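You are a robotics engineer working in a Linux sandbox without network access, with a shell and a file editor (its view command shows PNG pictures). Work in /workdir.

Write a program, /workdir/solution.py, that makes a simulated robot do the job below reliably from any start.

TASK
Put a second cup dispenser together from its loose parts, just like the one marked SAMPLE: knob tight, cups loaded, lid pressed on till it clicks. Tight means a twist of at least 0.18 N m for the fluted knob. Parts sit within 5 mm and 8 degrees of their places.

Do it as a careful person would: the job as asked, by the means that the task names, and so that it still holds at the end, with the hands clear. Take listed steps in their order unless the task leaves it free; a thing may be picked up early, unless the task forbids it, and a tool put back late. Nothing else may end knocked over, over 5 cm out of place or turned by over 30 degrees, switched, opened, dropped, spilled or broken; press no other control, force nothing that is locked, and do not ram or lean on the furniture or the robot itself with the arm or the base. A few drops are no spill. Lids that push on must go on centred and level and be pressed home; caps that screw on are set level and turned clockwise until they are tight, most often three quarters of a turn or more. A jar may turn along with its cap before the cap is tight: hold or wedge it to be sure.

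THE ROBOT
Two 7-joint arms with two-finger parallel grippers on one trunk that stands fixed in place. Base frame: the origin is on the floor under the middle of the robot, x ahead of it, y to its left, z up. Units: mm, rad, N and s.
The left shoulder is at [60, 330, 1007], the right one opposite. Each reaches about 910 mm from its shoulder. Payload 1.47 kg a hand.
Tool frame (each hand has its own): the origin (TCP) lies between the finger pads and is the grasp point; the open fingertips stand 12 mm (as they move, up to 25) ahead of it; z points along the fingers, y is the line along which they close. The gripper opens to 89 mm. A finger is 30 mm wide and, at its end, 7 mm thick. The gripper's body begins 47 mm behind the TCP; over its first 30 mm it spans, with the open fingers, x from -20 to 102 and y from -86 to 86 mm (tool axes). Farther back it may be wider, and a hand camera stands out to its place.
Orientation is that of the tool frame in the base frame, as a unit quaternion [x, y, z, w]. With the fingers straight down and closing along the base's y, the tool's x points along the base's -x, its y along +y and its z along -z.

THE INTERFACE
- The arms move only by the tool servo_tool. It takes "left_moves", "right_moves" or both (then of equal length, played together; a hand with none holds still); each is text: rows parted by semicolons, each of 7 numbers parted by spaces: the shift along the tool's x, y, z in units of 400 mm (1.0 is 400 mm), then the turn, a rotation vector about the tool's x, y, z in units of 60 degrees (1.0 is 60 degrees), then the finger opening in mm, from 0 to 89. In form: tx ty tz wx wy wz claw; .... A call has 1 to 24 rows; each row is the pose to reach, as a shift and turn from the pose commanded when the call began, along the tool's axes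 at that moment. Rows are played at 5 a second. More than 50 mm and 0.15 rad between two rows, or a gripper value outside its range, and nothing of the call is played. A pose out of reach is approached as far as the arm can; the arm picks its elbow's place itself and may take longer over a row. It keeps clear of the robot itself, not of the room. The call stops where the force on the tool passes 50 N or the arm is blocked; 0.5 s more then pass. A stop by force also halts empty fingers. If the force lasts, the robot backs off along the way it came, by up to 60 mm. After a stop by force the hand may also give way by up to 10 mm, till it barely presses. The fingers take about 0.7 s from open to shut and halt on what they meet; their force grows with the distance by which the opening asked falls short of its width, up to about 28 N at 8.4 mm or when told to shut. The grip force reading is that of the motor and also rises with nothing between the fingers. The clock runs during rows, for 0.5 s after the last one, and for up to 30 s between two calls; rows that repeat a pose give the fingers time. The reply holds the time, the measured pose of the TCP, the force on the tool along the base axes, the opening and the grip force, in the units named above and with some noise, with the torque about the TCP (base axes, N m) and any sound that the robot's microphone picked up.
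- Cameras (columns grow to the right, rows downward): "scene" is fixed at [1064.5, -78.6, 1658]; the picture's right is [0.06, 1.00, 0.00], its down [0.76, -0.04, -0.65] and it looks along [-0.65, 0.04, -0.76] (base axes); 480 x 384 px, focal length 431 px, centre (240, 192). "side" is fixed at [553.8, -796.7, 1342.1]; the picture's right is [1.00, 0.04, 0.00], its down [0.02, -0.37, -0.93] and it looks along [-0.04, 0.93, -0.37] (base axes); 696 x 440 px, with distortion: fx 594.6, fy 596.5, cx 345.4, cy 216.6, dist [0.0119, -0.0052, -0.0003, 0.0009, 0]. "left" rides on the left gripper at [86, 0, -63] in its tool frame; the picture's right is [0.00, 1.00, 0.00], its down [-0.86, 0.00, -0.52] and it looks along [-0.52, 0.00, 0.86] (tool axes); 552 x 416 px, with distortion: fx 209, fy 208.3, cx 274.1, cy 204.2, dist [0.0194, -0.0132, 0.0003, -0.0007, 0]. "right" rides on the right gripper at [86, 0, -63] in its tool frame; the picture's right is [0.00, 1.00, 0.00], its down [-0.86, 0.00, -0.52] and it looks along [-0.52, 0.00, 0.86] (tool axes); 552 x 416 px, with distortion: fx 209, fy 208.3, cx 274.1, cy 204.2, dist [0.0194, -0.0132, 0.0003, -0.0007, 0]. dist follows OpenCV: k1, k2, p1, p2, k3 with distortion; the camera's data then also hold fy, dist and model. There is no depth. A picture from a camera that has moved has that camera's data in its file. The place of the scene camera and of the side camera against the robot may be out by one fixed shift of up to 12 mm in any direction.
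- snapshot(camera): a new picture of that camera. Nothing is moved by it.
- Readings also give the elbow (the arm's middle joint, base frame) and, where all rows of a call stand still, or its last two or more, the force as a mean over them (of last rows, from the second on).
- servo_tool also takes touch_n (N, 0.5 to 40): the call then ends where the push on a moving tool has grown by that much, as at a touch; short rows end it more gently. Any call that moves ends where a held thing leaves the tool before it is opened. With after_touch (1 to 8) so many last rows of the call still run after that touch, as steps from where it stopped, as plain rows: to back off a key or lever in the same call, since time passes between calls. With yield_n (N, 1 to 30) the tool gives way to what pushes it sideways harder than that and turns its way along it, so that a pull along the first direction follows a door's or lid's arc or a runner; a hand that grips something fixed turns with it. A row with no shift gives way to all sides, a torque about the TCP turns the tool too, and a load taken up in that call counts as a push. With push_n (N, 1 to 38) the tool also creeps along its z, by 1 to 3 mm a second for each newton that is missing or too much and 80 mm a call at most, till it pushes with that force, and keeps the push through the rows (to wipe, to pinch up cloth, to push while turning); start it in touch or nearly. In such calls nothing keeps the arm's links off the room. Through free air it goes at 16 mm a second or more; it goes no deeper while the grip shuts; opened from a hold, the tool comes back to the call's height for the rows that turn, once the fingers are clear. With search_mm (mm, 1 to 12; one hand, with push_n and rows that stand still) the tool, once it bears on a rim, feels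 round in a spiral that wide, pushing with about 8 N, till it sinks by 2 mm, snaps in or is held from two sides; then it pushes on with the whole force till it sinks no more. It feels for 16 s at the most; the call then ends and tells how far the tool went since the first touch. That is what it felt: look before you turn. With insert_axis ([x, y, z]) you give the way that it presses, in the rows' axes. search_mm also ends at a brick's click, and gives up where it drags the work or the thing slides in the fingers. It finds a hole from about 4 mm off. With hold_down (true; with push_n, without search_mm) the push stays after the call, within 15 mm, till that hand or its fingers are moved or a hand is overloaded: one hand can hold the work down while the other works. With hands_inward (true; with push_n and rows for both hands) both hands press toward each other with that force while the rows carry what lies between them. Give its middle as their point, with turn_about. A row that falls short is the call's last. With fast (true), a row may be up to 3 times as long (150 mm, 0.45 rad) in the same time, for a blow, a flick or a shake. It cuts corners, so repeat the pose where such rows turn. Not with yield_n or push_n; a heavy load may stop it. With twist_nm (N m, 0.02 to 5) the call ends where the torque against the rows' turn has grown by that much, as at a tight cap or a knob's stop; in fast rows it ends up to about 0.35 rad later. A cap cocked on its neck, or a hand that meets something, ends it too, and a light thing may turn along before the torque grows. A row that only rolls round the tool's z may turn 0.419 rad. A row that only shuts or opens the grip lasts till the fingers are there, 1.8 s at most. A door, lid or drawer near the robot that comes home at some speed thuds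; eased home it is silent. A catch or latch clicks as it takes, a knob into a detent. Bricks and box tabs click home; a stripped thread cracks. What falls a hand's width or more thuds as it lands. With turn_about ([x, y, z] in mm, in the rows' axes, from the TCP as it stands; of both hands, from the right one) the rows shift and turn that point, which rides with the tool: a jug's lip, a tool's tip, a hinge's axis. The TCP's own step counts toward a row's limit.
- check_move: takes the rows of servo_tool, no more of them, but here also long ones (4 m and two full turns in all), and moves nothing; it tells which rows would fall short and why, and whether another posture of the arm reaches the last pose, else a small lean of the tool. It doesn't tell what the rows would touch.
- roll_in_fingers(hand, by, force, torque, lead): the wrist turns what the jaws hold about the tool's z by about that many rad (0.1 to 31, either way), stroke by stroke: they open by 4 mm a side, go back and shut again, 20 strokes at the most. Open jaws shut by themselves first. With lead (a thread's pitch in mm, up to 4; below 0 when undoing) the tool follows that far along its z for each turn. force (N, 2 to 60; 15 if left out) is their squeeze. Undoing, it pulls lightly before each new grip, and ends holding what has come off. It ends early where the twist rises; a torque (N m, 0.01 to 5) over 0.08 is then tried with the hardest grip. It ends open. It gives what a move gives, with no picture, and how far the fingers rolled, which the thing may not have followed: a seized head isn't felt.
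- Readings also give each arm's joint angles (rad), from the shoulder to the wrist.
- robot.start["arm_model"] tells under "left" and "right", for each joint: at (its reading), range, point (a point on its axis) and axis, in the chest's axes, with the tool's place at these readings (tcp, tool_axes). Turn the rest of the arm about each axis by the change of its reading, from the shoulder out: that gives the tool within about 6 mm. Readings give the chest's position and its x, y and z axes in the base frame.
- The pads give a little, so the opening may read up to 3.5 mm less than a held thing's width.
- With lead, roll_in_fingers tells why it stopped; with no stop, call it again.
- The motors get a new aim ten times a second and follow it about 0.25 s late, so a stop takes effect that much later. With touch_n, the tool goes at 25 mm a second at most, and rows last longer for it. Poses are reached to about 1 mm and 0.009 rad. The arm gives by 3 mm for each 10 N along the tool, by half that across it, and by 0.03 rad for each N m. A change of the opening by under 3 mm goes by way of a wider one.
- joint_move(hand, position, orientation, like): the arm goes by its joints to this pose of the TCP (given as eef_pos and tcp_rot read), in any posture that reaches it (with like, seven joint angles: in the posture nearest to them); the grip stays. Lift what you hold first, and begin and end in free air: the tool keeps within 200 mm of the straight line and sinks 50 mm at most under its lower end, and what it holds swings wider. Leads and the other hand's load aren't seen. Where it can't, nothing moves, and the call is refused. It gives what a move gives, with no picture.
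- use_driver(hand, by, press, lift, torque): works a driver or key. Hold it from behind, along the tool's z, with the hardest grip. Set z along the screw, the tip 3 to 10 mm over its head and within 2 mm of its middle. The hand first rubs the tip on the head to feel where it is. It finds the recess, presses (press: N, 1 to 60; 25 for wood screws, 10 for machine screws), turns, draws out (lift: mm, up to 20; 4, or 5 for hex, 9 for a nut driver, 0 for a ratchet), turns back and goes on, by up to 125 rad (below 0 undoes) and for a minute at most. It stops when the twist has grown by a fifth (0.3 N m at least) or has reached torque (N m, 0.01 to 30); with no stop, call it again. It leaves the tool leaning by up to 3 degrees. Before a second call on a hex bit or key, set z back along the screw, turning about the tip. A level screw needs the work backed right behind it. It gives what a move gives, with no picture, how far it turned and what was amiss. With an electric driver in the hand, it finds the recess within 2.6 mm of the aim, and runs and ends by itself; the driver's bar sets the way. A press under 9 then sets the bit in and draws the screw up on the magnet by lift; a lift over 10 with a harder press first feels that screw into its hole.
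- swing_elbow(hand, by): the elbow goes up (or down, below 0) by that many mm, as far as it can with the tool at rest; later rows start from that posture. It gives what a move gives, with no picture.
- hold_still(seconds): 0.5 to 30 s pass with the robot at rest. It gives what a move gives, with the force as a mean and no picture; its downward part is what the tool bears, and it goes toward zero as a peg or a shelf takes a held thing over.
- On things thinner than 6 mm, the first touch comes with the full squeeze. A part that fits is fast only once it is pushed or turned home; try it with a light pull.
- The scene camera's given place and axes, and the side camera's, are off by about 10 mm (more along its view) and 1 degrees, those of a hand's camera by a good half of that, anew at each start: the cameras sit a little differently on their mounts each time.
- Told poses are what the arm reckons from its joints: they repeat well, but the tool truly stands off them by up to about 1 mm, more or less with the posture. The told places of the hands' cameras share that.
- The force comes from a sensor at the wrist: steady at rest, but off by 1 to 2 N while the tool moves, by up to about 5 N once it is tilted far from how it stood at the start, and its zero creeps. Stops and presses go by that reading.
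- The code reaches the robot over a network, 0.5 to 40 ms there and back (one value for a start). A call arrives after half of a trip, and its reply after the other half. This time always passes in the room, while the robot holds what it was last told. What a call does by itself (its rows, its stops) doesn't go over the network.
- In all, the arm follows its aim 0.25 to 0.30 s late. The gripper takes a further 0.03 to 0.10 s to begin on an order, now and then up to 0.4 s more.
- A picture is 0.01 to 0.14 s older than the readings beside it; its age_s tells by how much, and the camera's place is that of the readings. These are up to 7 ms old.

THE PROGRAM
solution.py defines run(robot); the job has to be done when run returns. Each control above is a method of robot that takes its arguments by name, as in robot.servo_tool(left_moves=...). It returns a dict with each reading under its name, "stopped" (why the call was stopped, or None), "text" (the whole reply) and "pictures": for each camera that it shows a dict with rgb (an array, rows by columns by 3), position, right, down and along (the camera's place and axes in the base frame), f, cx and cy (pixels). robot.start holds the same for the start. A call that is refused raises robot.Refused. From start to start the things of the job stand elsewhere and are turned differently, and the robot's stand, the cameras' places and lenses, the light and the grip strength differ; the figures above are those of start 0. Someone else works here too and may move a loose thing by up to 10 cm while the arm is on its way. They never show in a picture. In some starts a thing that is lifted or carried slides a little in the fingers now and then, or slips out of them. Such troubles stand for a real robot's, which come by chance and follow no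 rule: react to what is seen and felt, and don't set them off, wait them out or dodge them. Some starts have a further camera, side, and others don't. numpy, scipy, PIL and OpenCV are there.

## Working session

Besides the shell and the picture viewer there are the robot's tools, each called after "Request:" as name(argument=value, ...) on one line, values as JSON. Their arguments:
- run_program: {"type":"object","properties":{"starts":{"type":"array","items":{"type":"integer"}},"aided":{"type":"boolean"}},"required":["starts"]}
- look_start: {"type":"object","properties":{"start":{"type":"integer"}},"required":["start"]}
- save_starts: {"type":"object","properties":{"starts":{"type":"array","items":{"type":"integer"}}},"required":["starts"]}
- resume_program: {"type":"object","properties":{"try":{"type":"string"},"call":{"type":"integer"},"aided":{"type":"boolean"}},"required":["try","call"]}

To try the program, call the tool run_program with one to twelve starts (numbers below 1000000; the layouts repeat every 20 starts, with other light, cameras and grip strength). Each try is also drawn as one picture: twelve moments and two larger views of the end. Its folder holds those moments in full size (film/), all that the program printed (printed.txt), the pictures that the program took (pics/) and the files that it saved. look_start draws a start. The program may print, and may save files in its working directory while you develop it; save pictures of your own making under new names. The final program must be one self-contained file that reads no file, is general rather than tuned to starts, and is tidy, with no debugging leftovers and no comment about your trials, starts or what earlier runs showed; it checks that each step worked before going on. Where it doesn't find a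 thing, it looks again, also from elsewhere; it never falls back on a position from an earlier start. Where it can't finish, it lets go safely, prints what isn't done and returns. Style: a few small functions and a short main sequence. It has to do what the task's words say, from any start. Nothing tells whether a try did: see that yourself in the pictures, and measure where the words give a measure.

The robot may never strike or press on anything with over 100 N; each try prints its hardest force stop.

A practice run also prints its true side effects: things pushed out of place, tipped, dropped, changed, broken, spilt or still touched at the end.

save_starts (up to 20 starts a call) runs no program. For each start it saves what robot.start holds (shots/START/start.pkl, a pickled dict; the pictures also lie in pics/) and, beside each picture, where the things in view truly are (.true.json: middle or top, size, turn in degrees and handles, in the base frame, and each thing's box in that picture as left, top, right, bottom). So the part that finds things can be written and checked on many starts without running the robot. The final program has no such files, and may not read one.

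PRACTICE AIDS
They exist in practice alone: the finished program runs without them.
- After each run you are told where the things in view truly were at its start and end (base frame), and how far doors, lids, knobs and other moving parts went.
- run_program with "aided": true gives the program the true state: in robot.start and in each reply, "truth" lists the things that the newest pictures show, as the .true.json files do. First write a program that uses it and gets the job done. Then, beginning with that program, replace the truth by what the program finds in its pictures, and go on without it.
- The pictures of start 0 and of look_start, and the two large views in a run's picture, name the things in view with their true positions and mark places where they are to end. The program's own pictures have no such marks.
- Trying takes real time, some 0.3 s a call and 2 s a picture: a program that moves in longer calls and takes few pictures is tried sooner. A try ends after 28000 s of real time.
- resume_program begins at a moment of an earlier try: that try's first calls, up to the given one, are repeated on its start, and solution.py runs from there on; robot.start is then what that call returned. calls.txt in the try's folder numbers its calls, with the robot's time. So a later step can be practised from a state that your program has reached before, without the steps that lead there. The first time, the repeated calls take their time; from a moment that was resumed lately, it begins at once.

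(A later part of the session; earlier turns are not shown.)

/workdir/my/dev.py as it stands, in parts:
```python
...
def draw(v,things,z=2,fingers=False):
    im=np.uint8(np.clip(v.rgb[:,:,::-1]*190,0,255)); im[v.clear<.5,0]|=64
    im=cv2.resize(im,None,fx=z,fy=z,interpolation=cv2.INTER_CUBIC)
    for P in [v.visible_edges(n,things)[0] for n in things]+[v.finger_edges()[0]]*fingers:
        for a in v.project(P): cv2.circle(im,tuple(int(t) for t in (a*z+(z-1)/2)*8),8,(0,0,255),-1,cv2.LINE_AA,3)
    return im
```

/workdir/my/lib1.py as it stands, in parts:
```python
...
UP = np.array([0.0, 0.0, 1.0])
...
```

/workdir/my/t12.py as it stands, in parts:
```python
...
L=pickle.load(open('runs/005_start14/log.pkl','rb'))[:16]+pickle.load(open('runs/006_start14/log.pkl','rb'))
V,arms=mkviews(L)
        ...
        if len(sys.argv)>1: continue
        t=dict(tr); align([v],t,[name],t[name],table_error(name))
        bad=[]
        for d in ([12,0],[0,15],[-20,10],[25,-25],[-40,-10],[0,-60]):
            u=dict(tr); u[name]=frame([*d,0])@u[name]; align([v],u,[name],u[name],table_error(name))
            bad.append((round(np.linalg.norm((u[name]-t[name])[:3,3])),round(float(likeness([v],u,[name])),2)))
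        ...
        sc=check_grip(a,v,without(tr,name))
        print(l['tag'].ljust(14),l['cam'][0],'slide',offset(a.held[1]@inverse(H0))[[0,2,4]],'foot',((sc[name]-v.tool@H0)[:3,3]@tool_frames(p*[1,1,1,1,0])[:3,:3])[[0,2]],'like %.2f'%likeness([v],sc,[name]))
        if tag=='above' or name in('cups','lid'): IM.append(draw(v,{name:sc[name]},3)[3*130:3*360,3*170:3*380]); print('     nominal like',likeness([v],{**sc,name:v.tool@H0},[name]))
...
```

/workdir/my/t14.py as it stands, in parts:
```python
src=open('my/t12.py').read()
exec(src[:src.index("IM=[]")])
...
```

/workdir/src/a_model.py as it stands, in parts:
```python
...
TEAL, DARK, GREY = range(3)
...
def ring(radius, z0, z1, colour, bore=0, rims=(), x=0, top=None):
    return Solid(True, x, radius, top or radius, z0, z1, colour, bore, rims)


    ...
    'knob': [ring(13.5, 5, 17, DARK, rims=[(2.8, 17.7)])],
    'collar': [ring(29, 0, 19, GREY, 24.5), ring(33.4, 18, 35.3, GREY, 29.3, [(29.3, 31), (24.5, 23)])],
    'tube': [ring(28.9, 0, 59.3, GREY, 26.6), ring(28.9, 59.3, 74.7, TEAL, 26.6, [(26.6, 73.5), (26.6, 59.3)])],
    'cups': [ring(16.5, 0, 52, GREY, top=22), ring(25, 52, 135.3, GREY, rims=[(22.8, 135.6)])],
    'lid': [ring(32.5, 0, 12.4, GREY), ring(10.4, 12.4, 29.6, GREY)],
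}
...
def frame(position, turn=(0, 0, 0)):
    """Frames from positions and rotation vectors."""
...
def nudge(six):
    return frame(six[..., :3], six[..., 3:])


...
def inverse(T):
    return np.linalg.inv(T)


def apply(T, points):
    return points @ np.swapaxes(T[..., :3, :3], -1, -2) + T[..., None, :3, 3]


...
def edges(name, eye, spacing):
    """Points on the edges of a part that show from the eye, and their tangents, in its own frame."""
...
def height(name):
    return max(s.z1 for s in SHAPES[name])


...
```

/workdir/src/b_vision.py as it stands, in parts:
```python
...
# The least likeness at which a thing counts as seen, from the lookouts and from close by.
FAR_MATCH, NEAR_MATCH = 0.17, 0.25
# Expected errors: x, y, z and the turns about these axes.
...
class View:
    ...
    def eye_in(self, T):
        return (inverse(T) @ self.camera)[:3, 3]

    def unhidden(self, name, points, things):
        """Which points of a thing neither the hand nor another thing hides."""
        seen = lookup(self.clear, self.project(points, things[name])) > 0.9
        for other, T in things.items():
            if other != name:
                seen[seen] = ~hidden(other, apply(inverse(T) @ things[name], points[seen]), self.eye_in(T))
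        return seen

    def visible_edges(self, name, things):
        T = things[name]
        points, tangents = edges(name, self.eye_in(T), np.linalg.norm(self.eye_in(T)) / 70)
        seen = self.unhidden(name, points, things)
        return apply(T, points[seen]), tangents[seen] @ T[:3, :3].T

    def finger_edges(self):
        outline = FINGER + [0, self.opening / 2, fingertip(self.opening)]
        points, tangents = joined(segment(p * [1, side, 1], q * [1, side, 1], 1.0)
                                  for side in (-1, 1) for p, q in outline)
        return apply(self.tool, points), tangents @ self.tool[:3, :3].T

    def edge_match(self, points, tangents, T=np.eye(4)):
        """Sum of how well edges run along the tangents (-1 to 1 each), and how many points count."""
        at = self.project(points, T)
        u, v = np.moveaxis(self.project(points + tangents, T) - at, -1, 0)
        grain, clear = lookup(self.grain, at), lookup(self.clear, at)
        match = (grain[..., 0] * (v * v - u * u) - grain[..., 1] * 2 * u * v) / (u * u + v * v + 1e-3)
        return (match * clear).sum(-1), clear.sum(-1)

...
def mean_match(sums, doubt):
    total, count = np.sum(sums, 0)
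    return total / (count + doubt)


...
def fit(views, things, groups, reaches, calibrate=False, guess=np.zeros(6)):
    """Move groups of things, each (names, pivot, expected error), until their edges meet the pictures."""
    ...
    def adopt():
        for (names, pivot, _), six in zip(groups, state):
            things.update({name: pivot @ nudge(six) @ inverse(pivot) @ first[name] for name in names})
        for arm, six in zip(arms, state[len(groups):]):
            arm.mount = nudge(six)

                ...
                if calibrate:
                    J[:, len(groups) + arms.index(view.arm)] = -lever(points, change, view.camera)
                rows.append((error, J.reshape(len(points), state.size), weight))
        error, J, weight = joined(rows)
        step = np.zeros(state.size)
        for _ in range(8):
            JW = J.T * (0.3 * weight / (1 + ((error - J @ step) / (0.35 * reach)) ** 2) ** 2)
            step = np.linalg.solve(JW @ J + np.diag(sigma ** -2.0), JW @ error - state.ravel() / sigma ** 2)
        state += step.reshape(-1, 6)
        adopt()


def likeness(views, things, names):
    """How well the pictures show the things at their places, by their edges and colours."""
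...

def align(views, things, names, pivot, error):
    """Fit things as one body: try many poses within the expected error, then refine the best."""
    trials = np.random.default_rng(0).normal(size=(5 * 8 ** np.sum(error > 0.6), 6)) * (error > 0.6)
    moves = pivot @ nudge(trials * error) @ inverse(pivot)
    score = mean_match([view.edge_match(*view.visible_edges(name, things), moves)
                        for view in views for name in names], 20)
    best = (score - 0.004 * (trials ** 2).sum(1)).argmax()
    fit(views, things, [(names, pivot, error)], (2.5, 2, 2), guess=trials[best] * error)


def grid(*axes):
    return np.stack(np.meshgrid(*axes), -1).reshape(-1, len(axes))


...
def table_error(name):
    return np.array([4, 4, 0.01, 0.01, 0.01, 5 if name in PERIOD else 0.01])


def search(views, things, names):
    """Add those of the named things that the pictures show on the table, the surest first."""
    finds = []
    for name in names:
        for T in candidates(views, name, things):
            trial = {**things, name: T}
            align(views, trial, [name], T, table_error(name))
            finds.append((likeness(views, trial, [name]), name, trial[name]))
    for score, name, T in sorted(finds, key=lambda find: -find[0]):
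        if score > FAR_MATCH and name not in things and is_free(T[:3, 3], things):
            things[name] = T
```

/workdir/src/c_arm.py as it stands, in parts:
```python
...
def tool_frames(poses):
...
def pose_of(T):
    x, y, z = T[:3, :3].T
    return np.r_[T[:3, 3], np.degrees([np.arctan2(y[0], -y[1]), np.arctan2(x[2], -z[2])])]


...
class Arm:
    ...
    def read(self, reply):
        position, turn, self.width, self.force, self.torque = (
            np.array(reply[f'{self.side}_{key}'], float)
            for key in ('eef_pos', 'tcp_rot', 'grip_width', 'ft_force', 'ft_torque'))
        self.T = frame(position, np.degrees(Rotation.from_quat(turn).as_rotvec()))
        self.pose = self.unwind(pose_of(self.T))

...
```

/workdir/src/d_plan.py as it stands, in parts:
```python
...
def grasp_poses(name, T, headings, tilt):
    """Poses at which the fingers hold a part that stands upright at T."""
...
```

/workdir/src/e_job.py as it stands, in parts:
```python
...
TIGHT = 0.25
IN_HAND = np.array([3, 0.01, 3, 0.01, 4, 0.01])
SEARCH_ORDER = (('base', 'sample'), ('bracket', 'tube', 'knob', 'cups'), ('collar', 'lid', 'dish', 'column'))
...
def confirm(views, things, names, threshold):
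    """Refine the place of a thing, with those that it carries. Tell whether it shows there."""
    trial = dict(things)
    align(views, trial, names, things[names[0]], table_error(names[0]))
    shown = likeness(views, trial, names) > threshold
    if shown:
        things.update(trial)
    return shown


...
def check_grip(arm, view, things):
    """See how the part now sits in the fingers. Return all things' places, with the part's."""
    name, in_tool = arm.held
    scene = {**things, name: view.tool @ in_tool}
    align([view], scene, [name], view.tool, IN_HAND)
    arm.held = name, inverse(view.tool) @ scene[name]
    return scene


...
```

View /workdir/my/a.png

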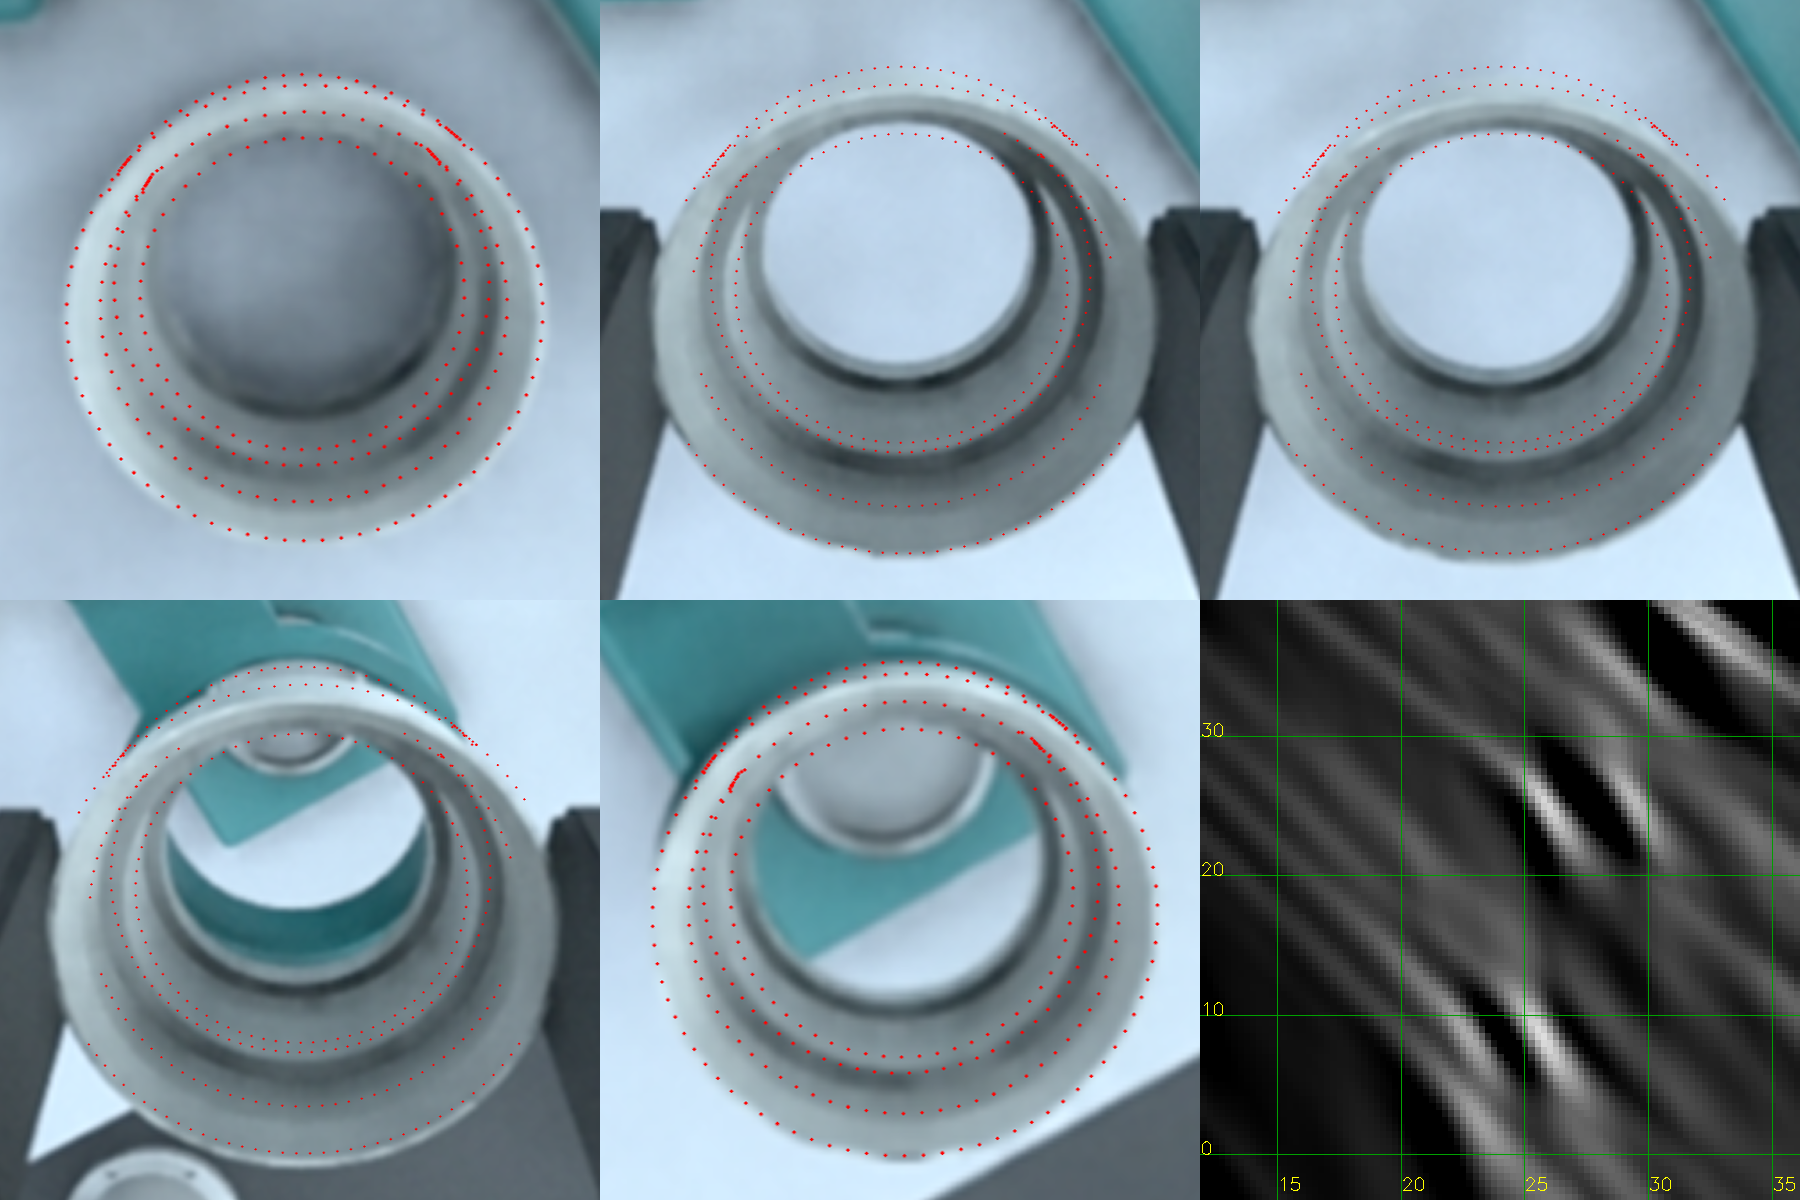

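```bash
cd /workdir && python3 - <<'E'
s=open('src/a_model.py').read()
old=s[s.index("    'collar': [ring"):s.index("    'tube': [ring")]
s=s.replace(old,"""    'collar': [ring(29, 0, 8, GREY, 23.2, [(23.2, 1), (23.2, 8), (25.8, 8)]),
               ring(29.3, 8, 24, GREY, 26.2, [(26.3, 24)]), ring(33.4, 18, 35.4, GREY, 29.3, [(29.5, 34)])],
""")
open('src/a_model.py','w').write(s)
E
python3 my/t14.py cups
```

```text
[array([-3.58,  7.2 ,  6.86, -0.41, -0.16,  0.17]), array([ 3.31,  0.86, -3.3 ,  0.31,  0.65,  0.08])]
```

View /workdir/my/a.png

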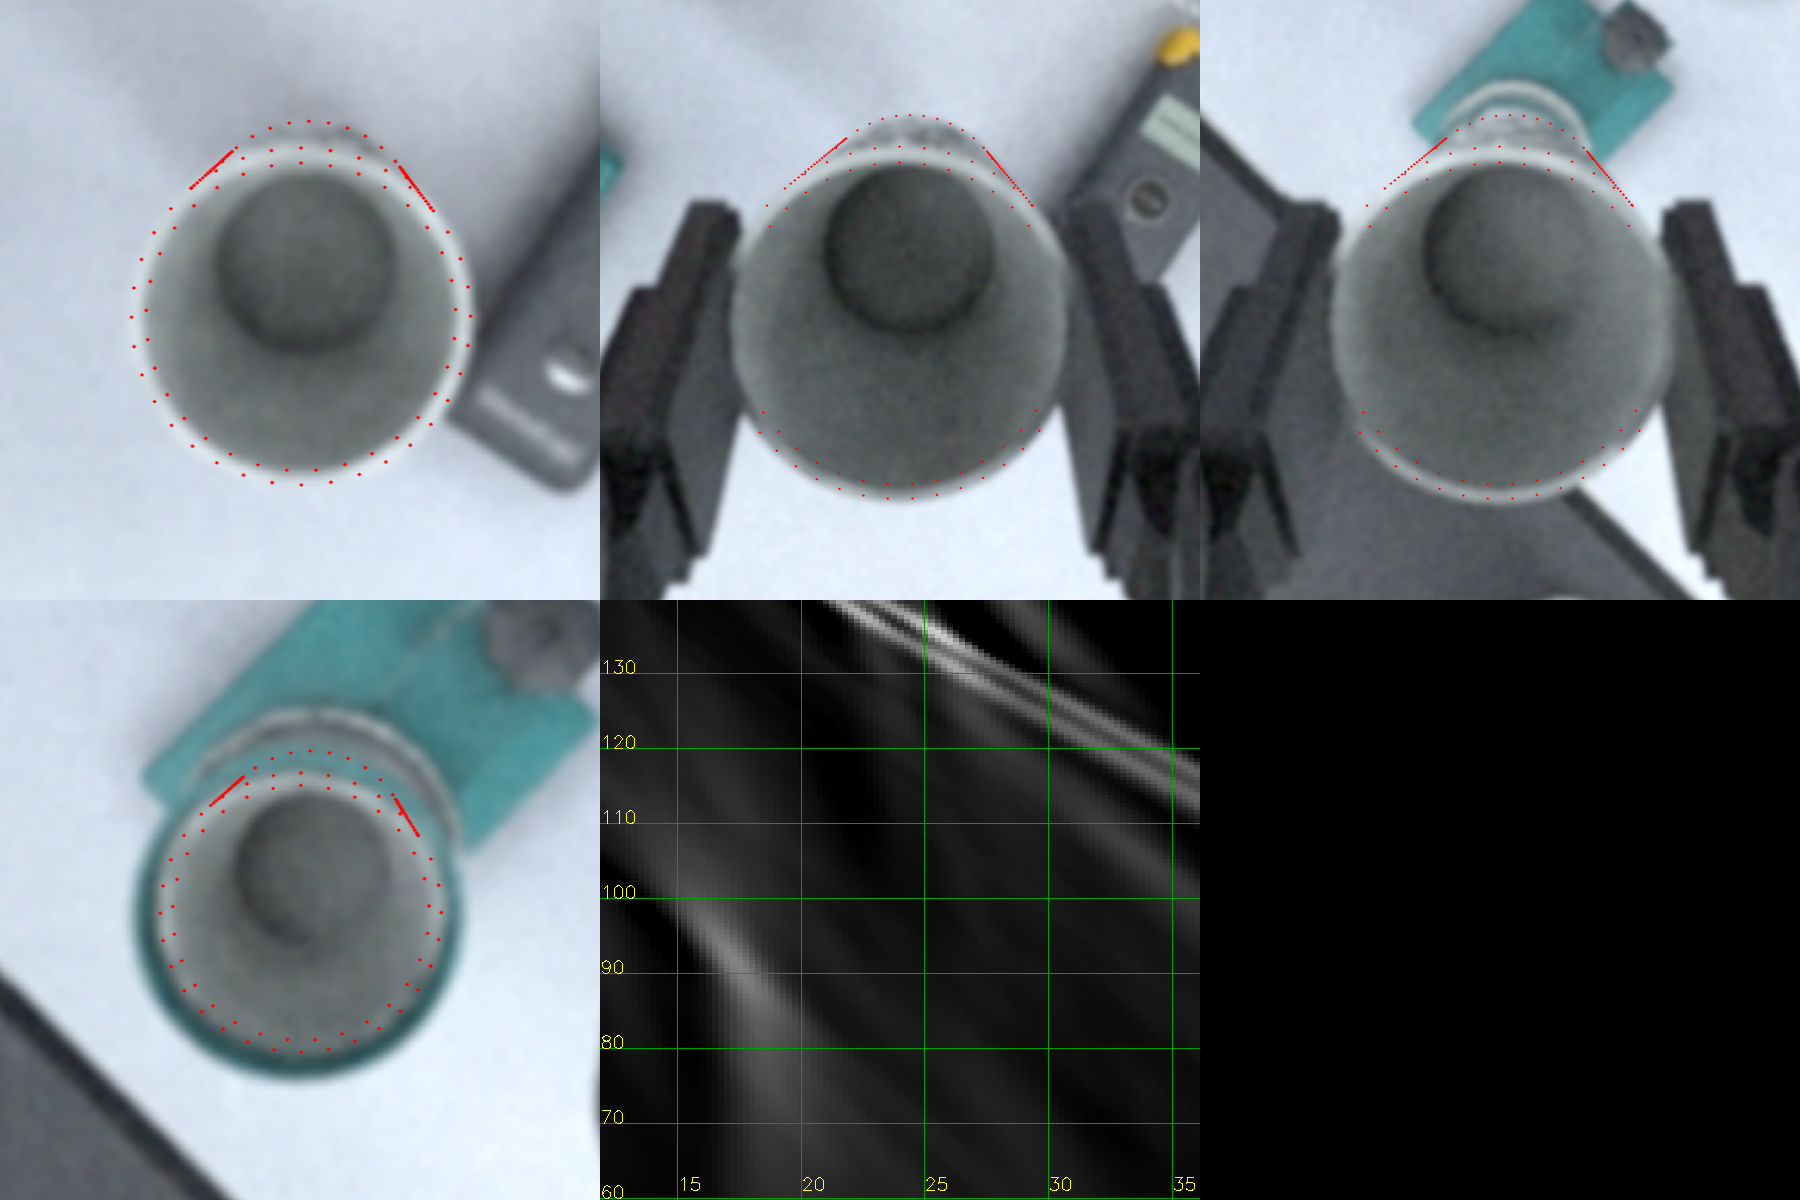

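```bash
cd /workdir && python3 - <<'E'
s=open('src/a_model.py').read()
old=s[s.index("    'cups': [ring"):s.index("    'lid': [ring")]
s=s.replace(old,"""    'cups': [ring(16.5, 0, 52, GREY, top=22), ring(25, 52, 90, GREY, rims=[(17.5, 90)]),
             ring(25, 90, 135.5, GREY, 22.8, [(22.8, 135.8)])],
""")
open('src/a_model.py','w').write(s)
s=open('src/b_vision.py').read()
old=s[s.index("def align("):s.index("def grid(")]
new='''def align(views, things, names, pivot, error, tries=1):
    """Fit things as one body: try many poses within the expected error and refine the best ones.

    Return the likeness at the pose that is kept.
    """
    trials = np.random.default_rng(0).normal(size=(5 * 10 ** np.sum(error > 1), 6)) * (error > 1)
    moves = pivot @ nudge(trials * error) @ inverse(pivot)
    scores = mean_match([view.edge_match(*view.visible_edges(name, things), moves)
                         for view in views for name in names], 20) - 0.004 * (trials ** 2).sum(1)
    fits = []
    for attempt in range(tries):
        guess = trials[scores.argmax()] * (attempt != 1)
        scores[np.linalg.norm(trials - guess, axis=1) < 0.5] = -1
        trial = dict(things)
        shift = fit(views, trial, [(names, pivot, error)], (3, 2, 2), guess=guess * error)[0]
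        score = likeness(views, trial, names)
        fits.append((score - 0.008 * ((shift / error) ** 2).sum(), score, trial))
    _, score, trial = max(fits, key=lambda result: result[0])
    things.update(trial)
    return score


'''
s=s.replace(old,new)
s=s.replace("""        state += step.reshape(-1, 6)
        adopt()
""","""        state += step.reshape(-1, 6)
        adopt()
    return state
""")
s=s.replace("""            align(views, trial, [name], T, table_error(name))
            finds.append((likeness(views, trial, [name]), name, trial[name]))""","""            finds.append((align(views, trial, [name], T, table_error(name)), name, trial[name]))""")
s=s.replace("FAR_MATCH, NEAR_MATCH = 0.17, 0.25","FAR_MATCH, NEAR_MATCH = 0.17, 0.27")
open('src/b_vision.py','w').write(s)
s=open('src/e_job.py').read()
s=s.replace("IN_HAND = np.array([3, 0.01, 3, 0.01, 4, 0.01])","IN_HAND = np.array([3, 0.5, 3, 0.01, 4, 0.01])")
s=s.replace("view.tool, IN_HAND)","view.tool, IN_HAND, tries=10)")
s=s.replace("""    align(views, trial, names, things[names[0]], table_error(names[0]))
    shown = likeness(views, trial, names) > threshold
""","""    shown = align(views, trial, names, things[names[0]], table_error(names[0]), tries=4) > threshold
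""")
open('src/e_job.py','w').write(s)
s=open('my/t12.py').read()
s=s.replace("t[name],table_error(name))","t[name],table_error(name),4)").replace("u[name],table_error(name))","u[name],table_error(name),4)").replace("[[0,2,4]]","[[0,1,2,4]]")
open('my/t12.py','w').write(s)
E
time python3 my/t12.py
```

```text
[array([-3.59,  7.21,  6.87, -0.41, -0.15,  0.17]), array([ 3.26,  0.88, -3.32,  0.31,  0.68,  0.08])]
dish hover     l [-0.62 -0.07] -0.0 like 0.52 [(14, 0.24), (9, 0.21), (14, 0.08), (36, 0.01), (44, -0.03), (62, 0.05)]
dish lifted    l slide [-0.46 -0.01  0.66 -0.63] foot [-0.68  0.76] like 0.62
dish above     l slide [-0.24  0.02  0.42 -0.47] foot [-0.41  0.47] like 0.57
     nominal like 0.5387843308278221
dish done      l [-0.39  0.15] -0.0 like 0.64 [(4, 0.21), (9, 0.12), (13, 0.05), (38, 0.03), (45, -0.03), (62, -0.0)]
column hover   l [-0.29 -0.23] -0.9 like 0.47 [(8, 0.2), (22, 0.18), (23, 0.22), (38, 0.1), (44, 0.07), (55, 0.03)]
column lifted  l slide [ 0.    0.03 -0.87 -0.38] foot [-1.03 -0.84] like 0.64
column above   l slide [ 0.25 -0.02 -1.03 -0.37] foot [-0.78 -1.04] like 0.64
     nominal like 0.5326811075210571
column done    l [ 0.12 -0.14] 0.4 like 0.60 [(1, 0.51), (22, 0.16), (20, 0.11), (32, 0.12), (41, 0.16), (60, 0.01)]
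bracket hover  l [-0.31  0.48] 0.3 like 0.51 [(0, 0.51), (6, 0.2), (14, 0.11), (37, -0.0), (41, -0.0), (62, 0.03)]
bracket lifted l slide [-0.    0.04 -1.17 -0.02] foot [-0.22 -1.18] like 0.43
bracket above  l slide [ 0.19  0.03 -1.36  0.02] foot [-0.04 -1.35] like 0.39
     nominal like -0.009978318157681097
bracket done   l [-2.13  0.29] -0.5 like 0.45 [(5, 0.1), (5, 0.16), (22, 0.09), (35, 0.03), (35, 0.02), (61, 0.0)]
knob hover     r [0.14 0.76] 0.0 like 0.52 [(8, 0.2), (15, -0.01), (22, -0.01), (34, 0.01), (43, 0.03), (59, 0.0)]
knob lifted    r slide [-0.51 -0.02 -0.76 -0.48] foot [-0.75 -0.76] like 0.34
knob above     r slide [-0.61  0.02 -0.63 -0.36] foot [-0.78 -0.63] like 0.34
     nominal like 0.08990943431854248
knob done      r [ 0.59 -0.07] 0.0 like 0.42 [(12, -0.01), (16, 0.0), (26, 0.01), (35, 0.02), (41, -0.0), (59, 0.01)]
collar hover   l [0.17 0.62] -0.0 like 0.41 [(4, 0.23), (11, 0.13), (17, 0.06), (30, 0.02), (44, 0.0), (59, 0.03)]
collar lifted  l slide [ 0.03  0.09  0.39 -0.53] foot [-0.23  0.39] like 0.44
collar above   l slide [-5.83 -0.03 -0.08  1.66] foot [-4.26  1.81] like 0.26
     nominal like 0.09034733788654022
collar lifted  l slide [-0.95  0.03  0.13 -0.51] foot [-1.23  0.48] like 0.42
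collar above   l slide [-0.89 -0.04  0.31 -0.72] foot [-1.27  0.64] like 0.41
     nominal like 0.2659898914467559
collar done    l [-0.27 -0.21] 0.0 like 0.51 [(4, 0.24), (7, 0.12), (18, 0.07), (30, 0.03), (37, -0.0), (62, 0.04)]
tube hover     r [-0.69  0.48] 0.0 like 0.55 [(0, 0.55), (9, 0.06), (19, 0.01), (33, -0.0), (39, -0.0), (55, 0.02)]
tube lifted    r slide [-0.21 -0.03 -0.67 -0.71] foot [-1.39 -0.4 ] like 0.61
tube above     r slide [-0.25 -0.01 -0.87 -0.37] foot [-1.11 -0.59] like 0.46
     nominal like 0.20870587773264984
tube done      r [-1.13 -0.33] 0.0 like 0.49 [(6, 0.2), (8, 0.15), (21, -0.02), (39, -0.01), (39, -0.01), (56, 0.03)]
cups hover     r [-0.88  0.48] -0.0 like 0.38 [(0, 0.37), (11, 0.08), (20, -0.01), (41, 0.05), (42, 0.0), (62, 0.03)]
cups lifted    r slide [ 0.79  0.11 -0.81 -0.41] foot [-0.71 -1.05] like 0.48
     nominal like 0.4218411445617676
cups above     r slide [ 0.16 -0.03  0.28 -4.91] foot [-11.66   0.31] like 0.45
     nominal like 0.24713250994682312
cups done      r [-2.3  -0.91] 0.0 like 0.28 [(12, 0.19), (13, 0.09), (21, -0.04), (39, -0.02), (40, -0.04), (60, 0.01)]
lid hover      r [-0.56  0.34] 0.0 like 0.61 [(5, 0.18), (12, 0.1), (21, 0.12), (34, -0.03), (41, -0.03), (60, -0.01)]
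lid lifted     r slide [ 0.6   0.03 -0.21  0.61] foot [ 0.95 -0.46] like 0.28
     nominal like 0.23175689578056335
lid above      r slide [0.97 0.09 0.82 0.04] foot [1.23 0.44] like 0.43
     nominal like 0.16916078329086304
lid done       r [-0.92 -0.02] -0.0 like 0.36 [(6, 0.13), (14, 0.1), (19, 0.03), (36, -0.04), (41, -0.03), (60, 0.01)]
real	0m20.378s
user	0m20.684s
sys	0m0.555s
```

View /workdir/my/a.png

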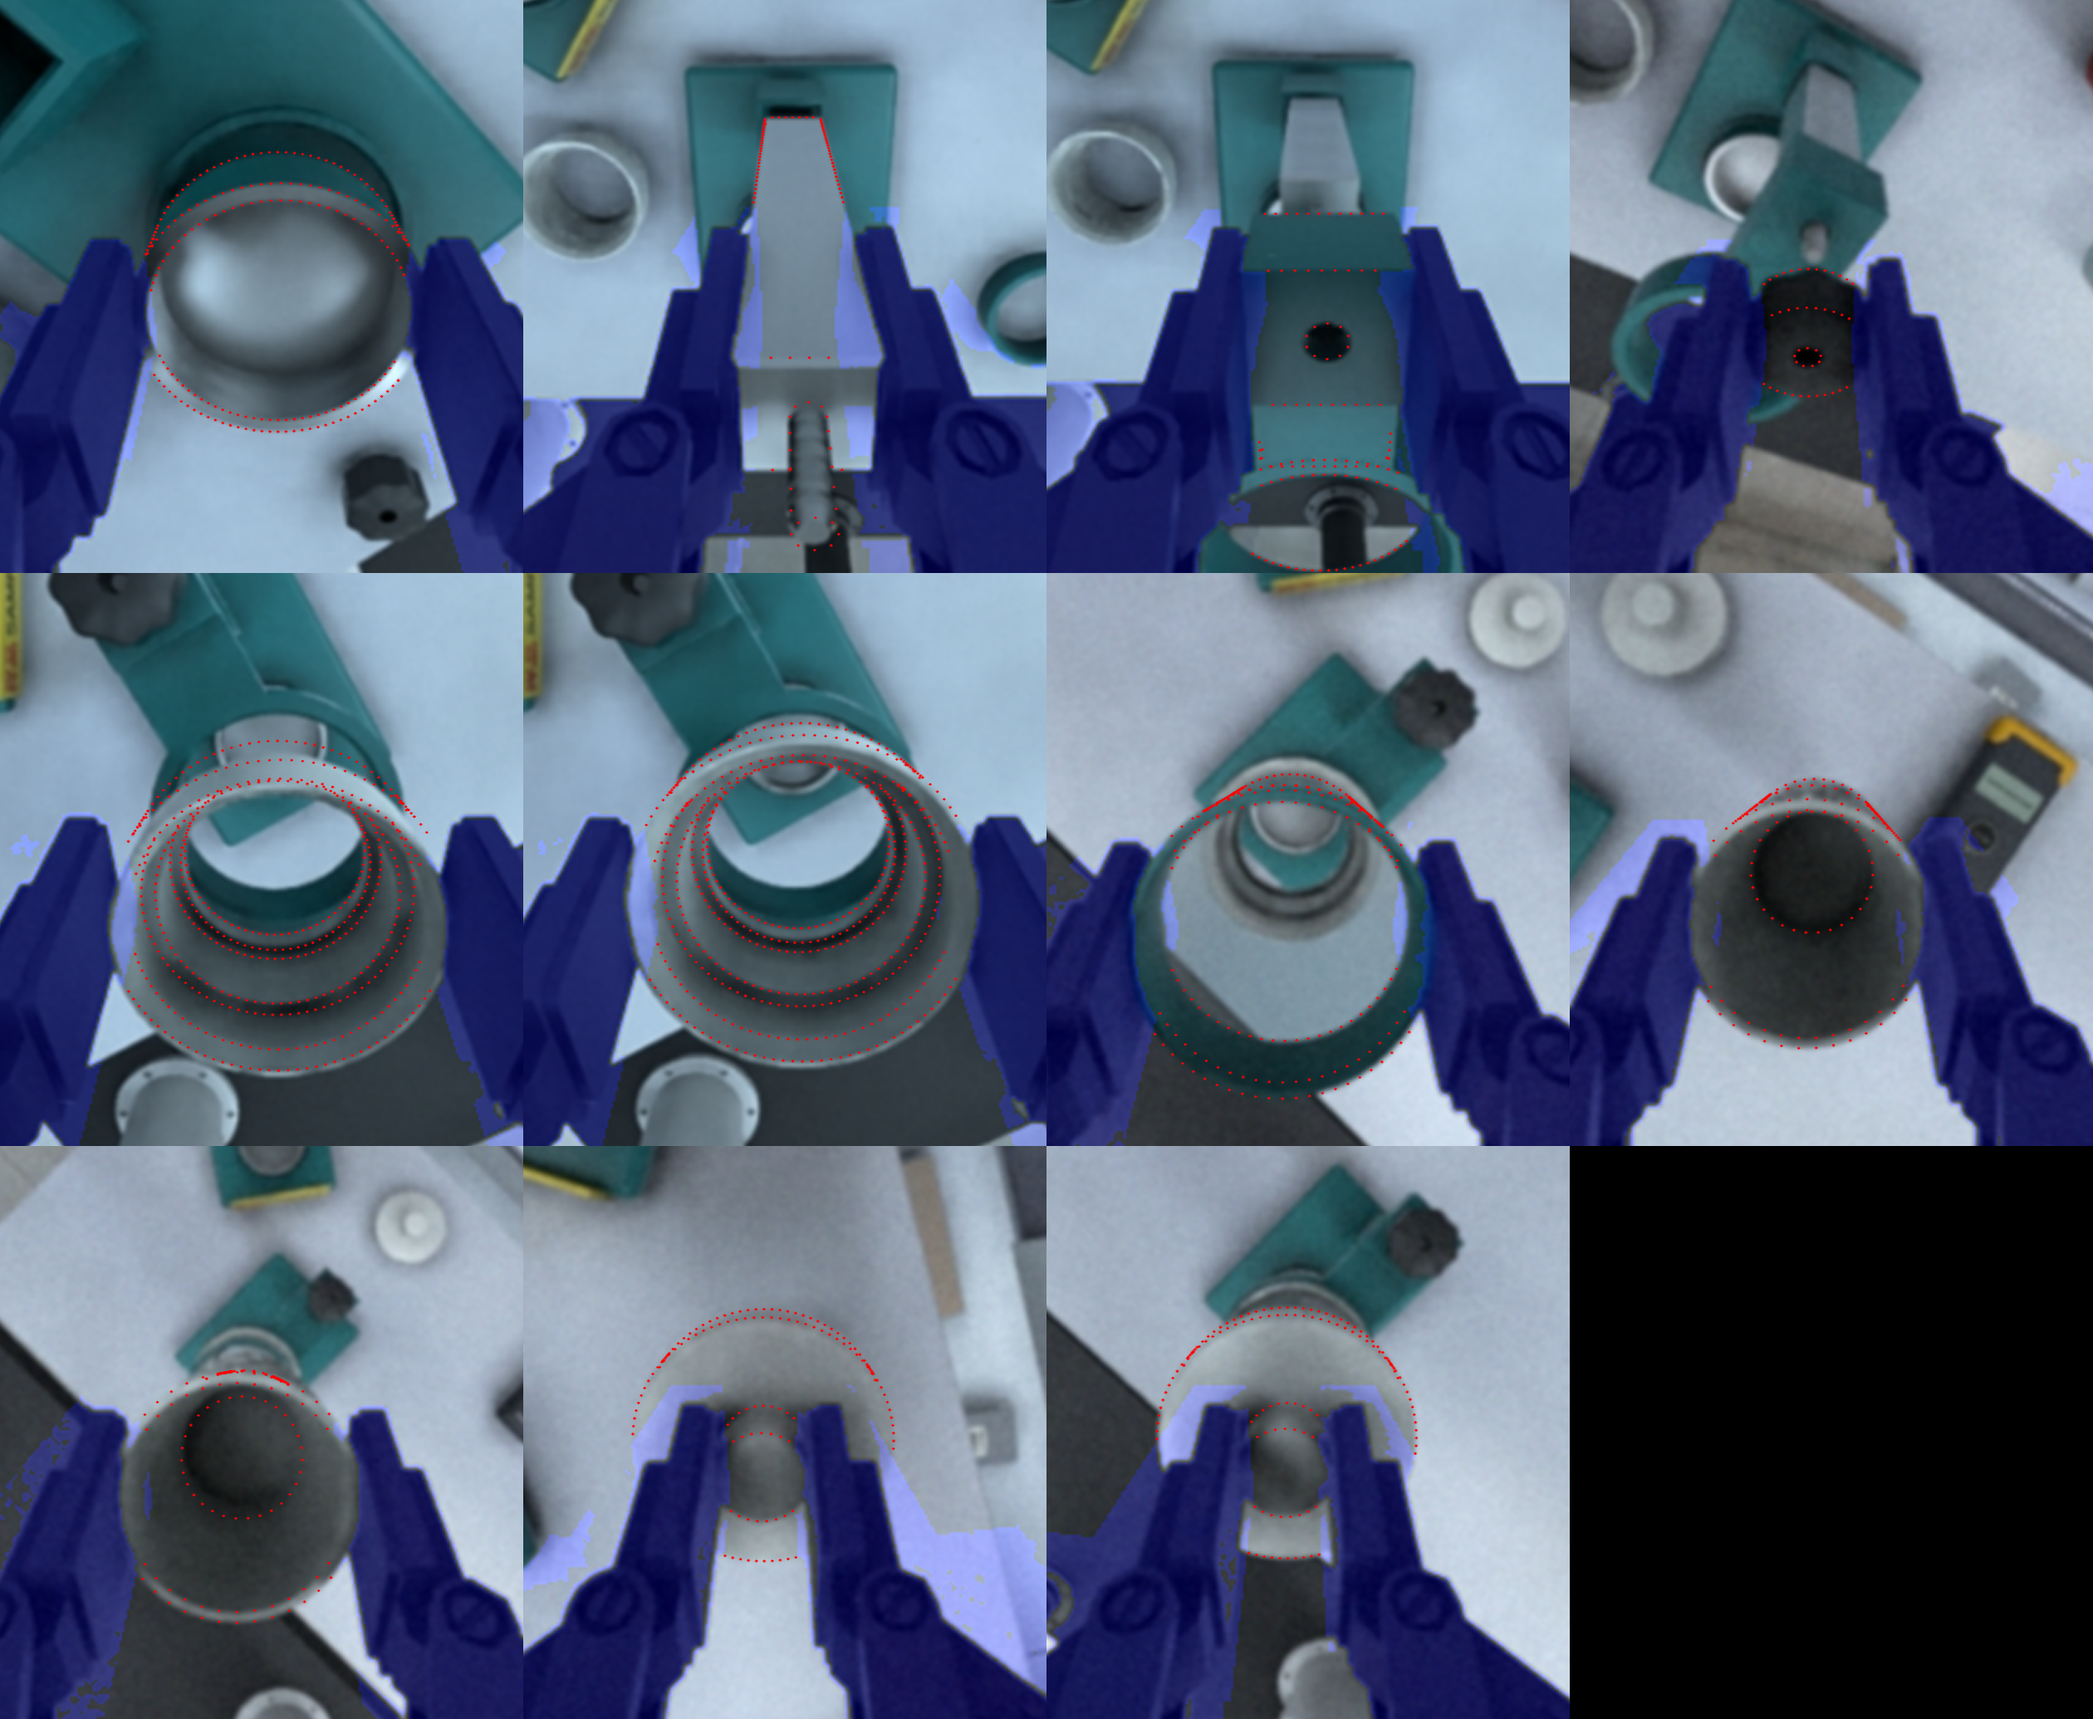

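```bash
cd /workdir && python3 - <<'E'
s=open('src/b_vision.py').read()
old=s[s.index("    def visible_edges("):s.index("    def finger_edges(")]
new='''    def visible_edges(self, name, things):
        """Points on the edges of a thing that show, evenly spread in the picture, and their tangents."""
        T, eye = things[name], self.eye_in(things[name])
        nearest = np.linalg.norm(eye - height(name) * UP)
        points, tangents = edges(name, eye, nearest / 70)
        spread = nearest * np.linalg.norm(np.cross(tangents, eye - points), axis=1) / ((eye - points) ** 2).sum(1)
        seen = (np.arange(len(points)) * 0.618 % 1 < spread) & self.unhidden(name, points, things)
        return apply(T, points[seen]), tangents[seen] @ T[:3, :3].T

'''
s=s.replace(old,new)
open('src/b_vision.py','w').write(s)
E
python3 my/t12.py 1 | grep -v nominal
cat > my/t15.py <<'E'
src=open('my/t12.py').read()
exec(src[:src.index("IM=[]")])
v,l=V[18],L[18]; name='collar'; p=pose_of(v.tool)
T=frame([0,0,0],UP*p[3]); g=grasp_poses(name,T,[p[3]],20)[0]; T=v.tool@inverse(tool_frames(g))@T
R=[]
for x,z,ry in product((-12,-9,-6,-3),(-3,0,3,6),(-12,-8,-4,0,4,8)):
    t={name:T}; s=fit([v],t,[([name],v.tool,np.array([8,1,8,3,8,.01]))],(4,3,2,2),guess=np.array([x,0,z,0,ry,0.]))[0]
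    R.append((likeness([v],t,[name]),s,t))
R.sort(key=lambda r:-r[0])
for r in R[:8]: print(round(float(r[0]),2),r[1])
cv2.imwrite('my/a.png',draw(v,R[0][2],4)[4*130:4*360,4*170:4*380])
E
python3 my/t15.py
```

```text
[array([-3.55,  7.23,  6.83, -0.39, -0.17,  0.16]), array([ 3.46,  0.92, -3.31,  0.33,  0.6 ,  0.11])]
dish lifted    l slide [-0.42 -0.02  0.65 -0.66] foot [-0.65  0.74] like 0.61
dish above     l slide [-0.22 -0.02  0.44 -0.53] foot [-0.42  0.49] like 0.59
column lifted  l slide [ 0.06 -0.03 -0.93 -0.36] foot [-0.94 -0.91] like 0.44
column above   l slide [-2.13 -0.14  0.32  2.46] foot [3.64 0.44] like 0.49
bracket lifted l slide [ 0.06  0.04 -1.19  0.  ] foot [-0.15 -1.18] like 0.42
bracket above  l slide [ 0.22  0.   -1.39  0.03] foot [-0.01 -1.37] like 0.39
knob lifted    r slide [-0.6  -0.01 -0.66 -0.44] foot [-0.81 -0.66] like 0.34
knob above     r slide [-0.66  0.02 -0.63 -0.27] foot [-0.78 -0.63] like 0.34
collar lifted  l slide [ 0.05  0.08  0.35 -0.49] foot [-0.2   0.34] like 0.44
collar above   l slide [-5.86  0.01 -0.24  1.98] foot [-4.1   1.63] like 0.25
collar lifted  l slide [-1.92 -0.21 -1.24  2.44] foot [-0.41 -0.71] like 0.42
collar above   l slide [-1.09 -0.03  0.19 -0.26] foot [-1.15  0.57] like 0.40
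tube lifted    r slide [-0.42 -0.07 -0.6  -0.37] foot [-1.12 -0.27] like 0.56
tube above     r slide [-0.34 -0.04 -0.7  -0.35] foot [-1.08 -0.39] like 0.42
cups lifted    r slide [ 0.83  0.06 -0.84 -0.26] foot [-0.33 -1.11] like 0.50
cups above     r slide [ 0.42 -0.05 -0.01 -4.6 ] foot [-10.82  -0.05] like 0.42
lid lifted     r slide [ 0.41  0.03 -0.08  0.53] foot [ 0.75 -0.27] like 0.26
lid above      r slide [0.8  0.05 0.81 0.25] foot [1.22 0.46] like 0.40
[array([-3.55,  7.23,  6.83, -0.39, -0.17,  0.16]), array([ 3.46,  0.92, -3.31,  0.33,  0.6 ,  0.11])]
0.39 [-10.59  -0.06   0.18  -0.09   6.2   -0.  ]
0.39 [-10.56  -0.08   0.13  -0.15   6.2   -0.  ]
0.39 [-10.54  -0.06   0.11  -0.09   6.22  -0.  ]
0.35 [-10.91  -0.08  -0.8    0.08   8.28  -0.  ]
0.35 [-10.83  -0.08  -0.89   0.05   8.33  -0.  ]
0.3 [-9.73 -0.07  1.   -0.15  3.85 -0.  ]
0.28 [-10.37  -0.15  -1.75  -0.43   7.43  -0.  ]
0.27 [-7.31  0.14 -4.8   0.16  3.86  0.  ]
```

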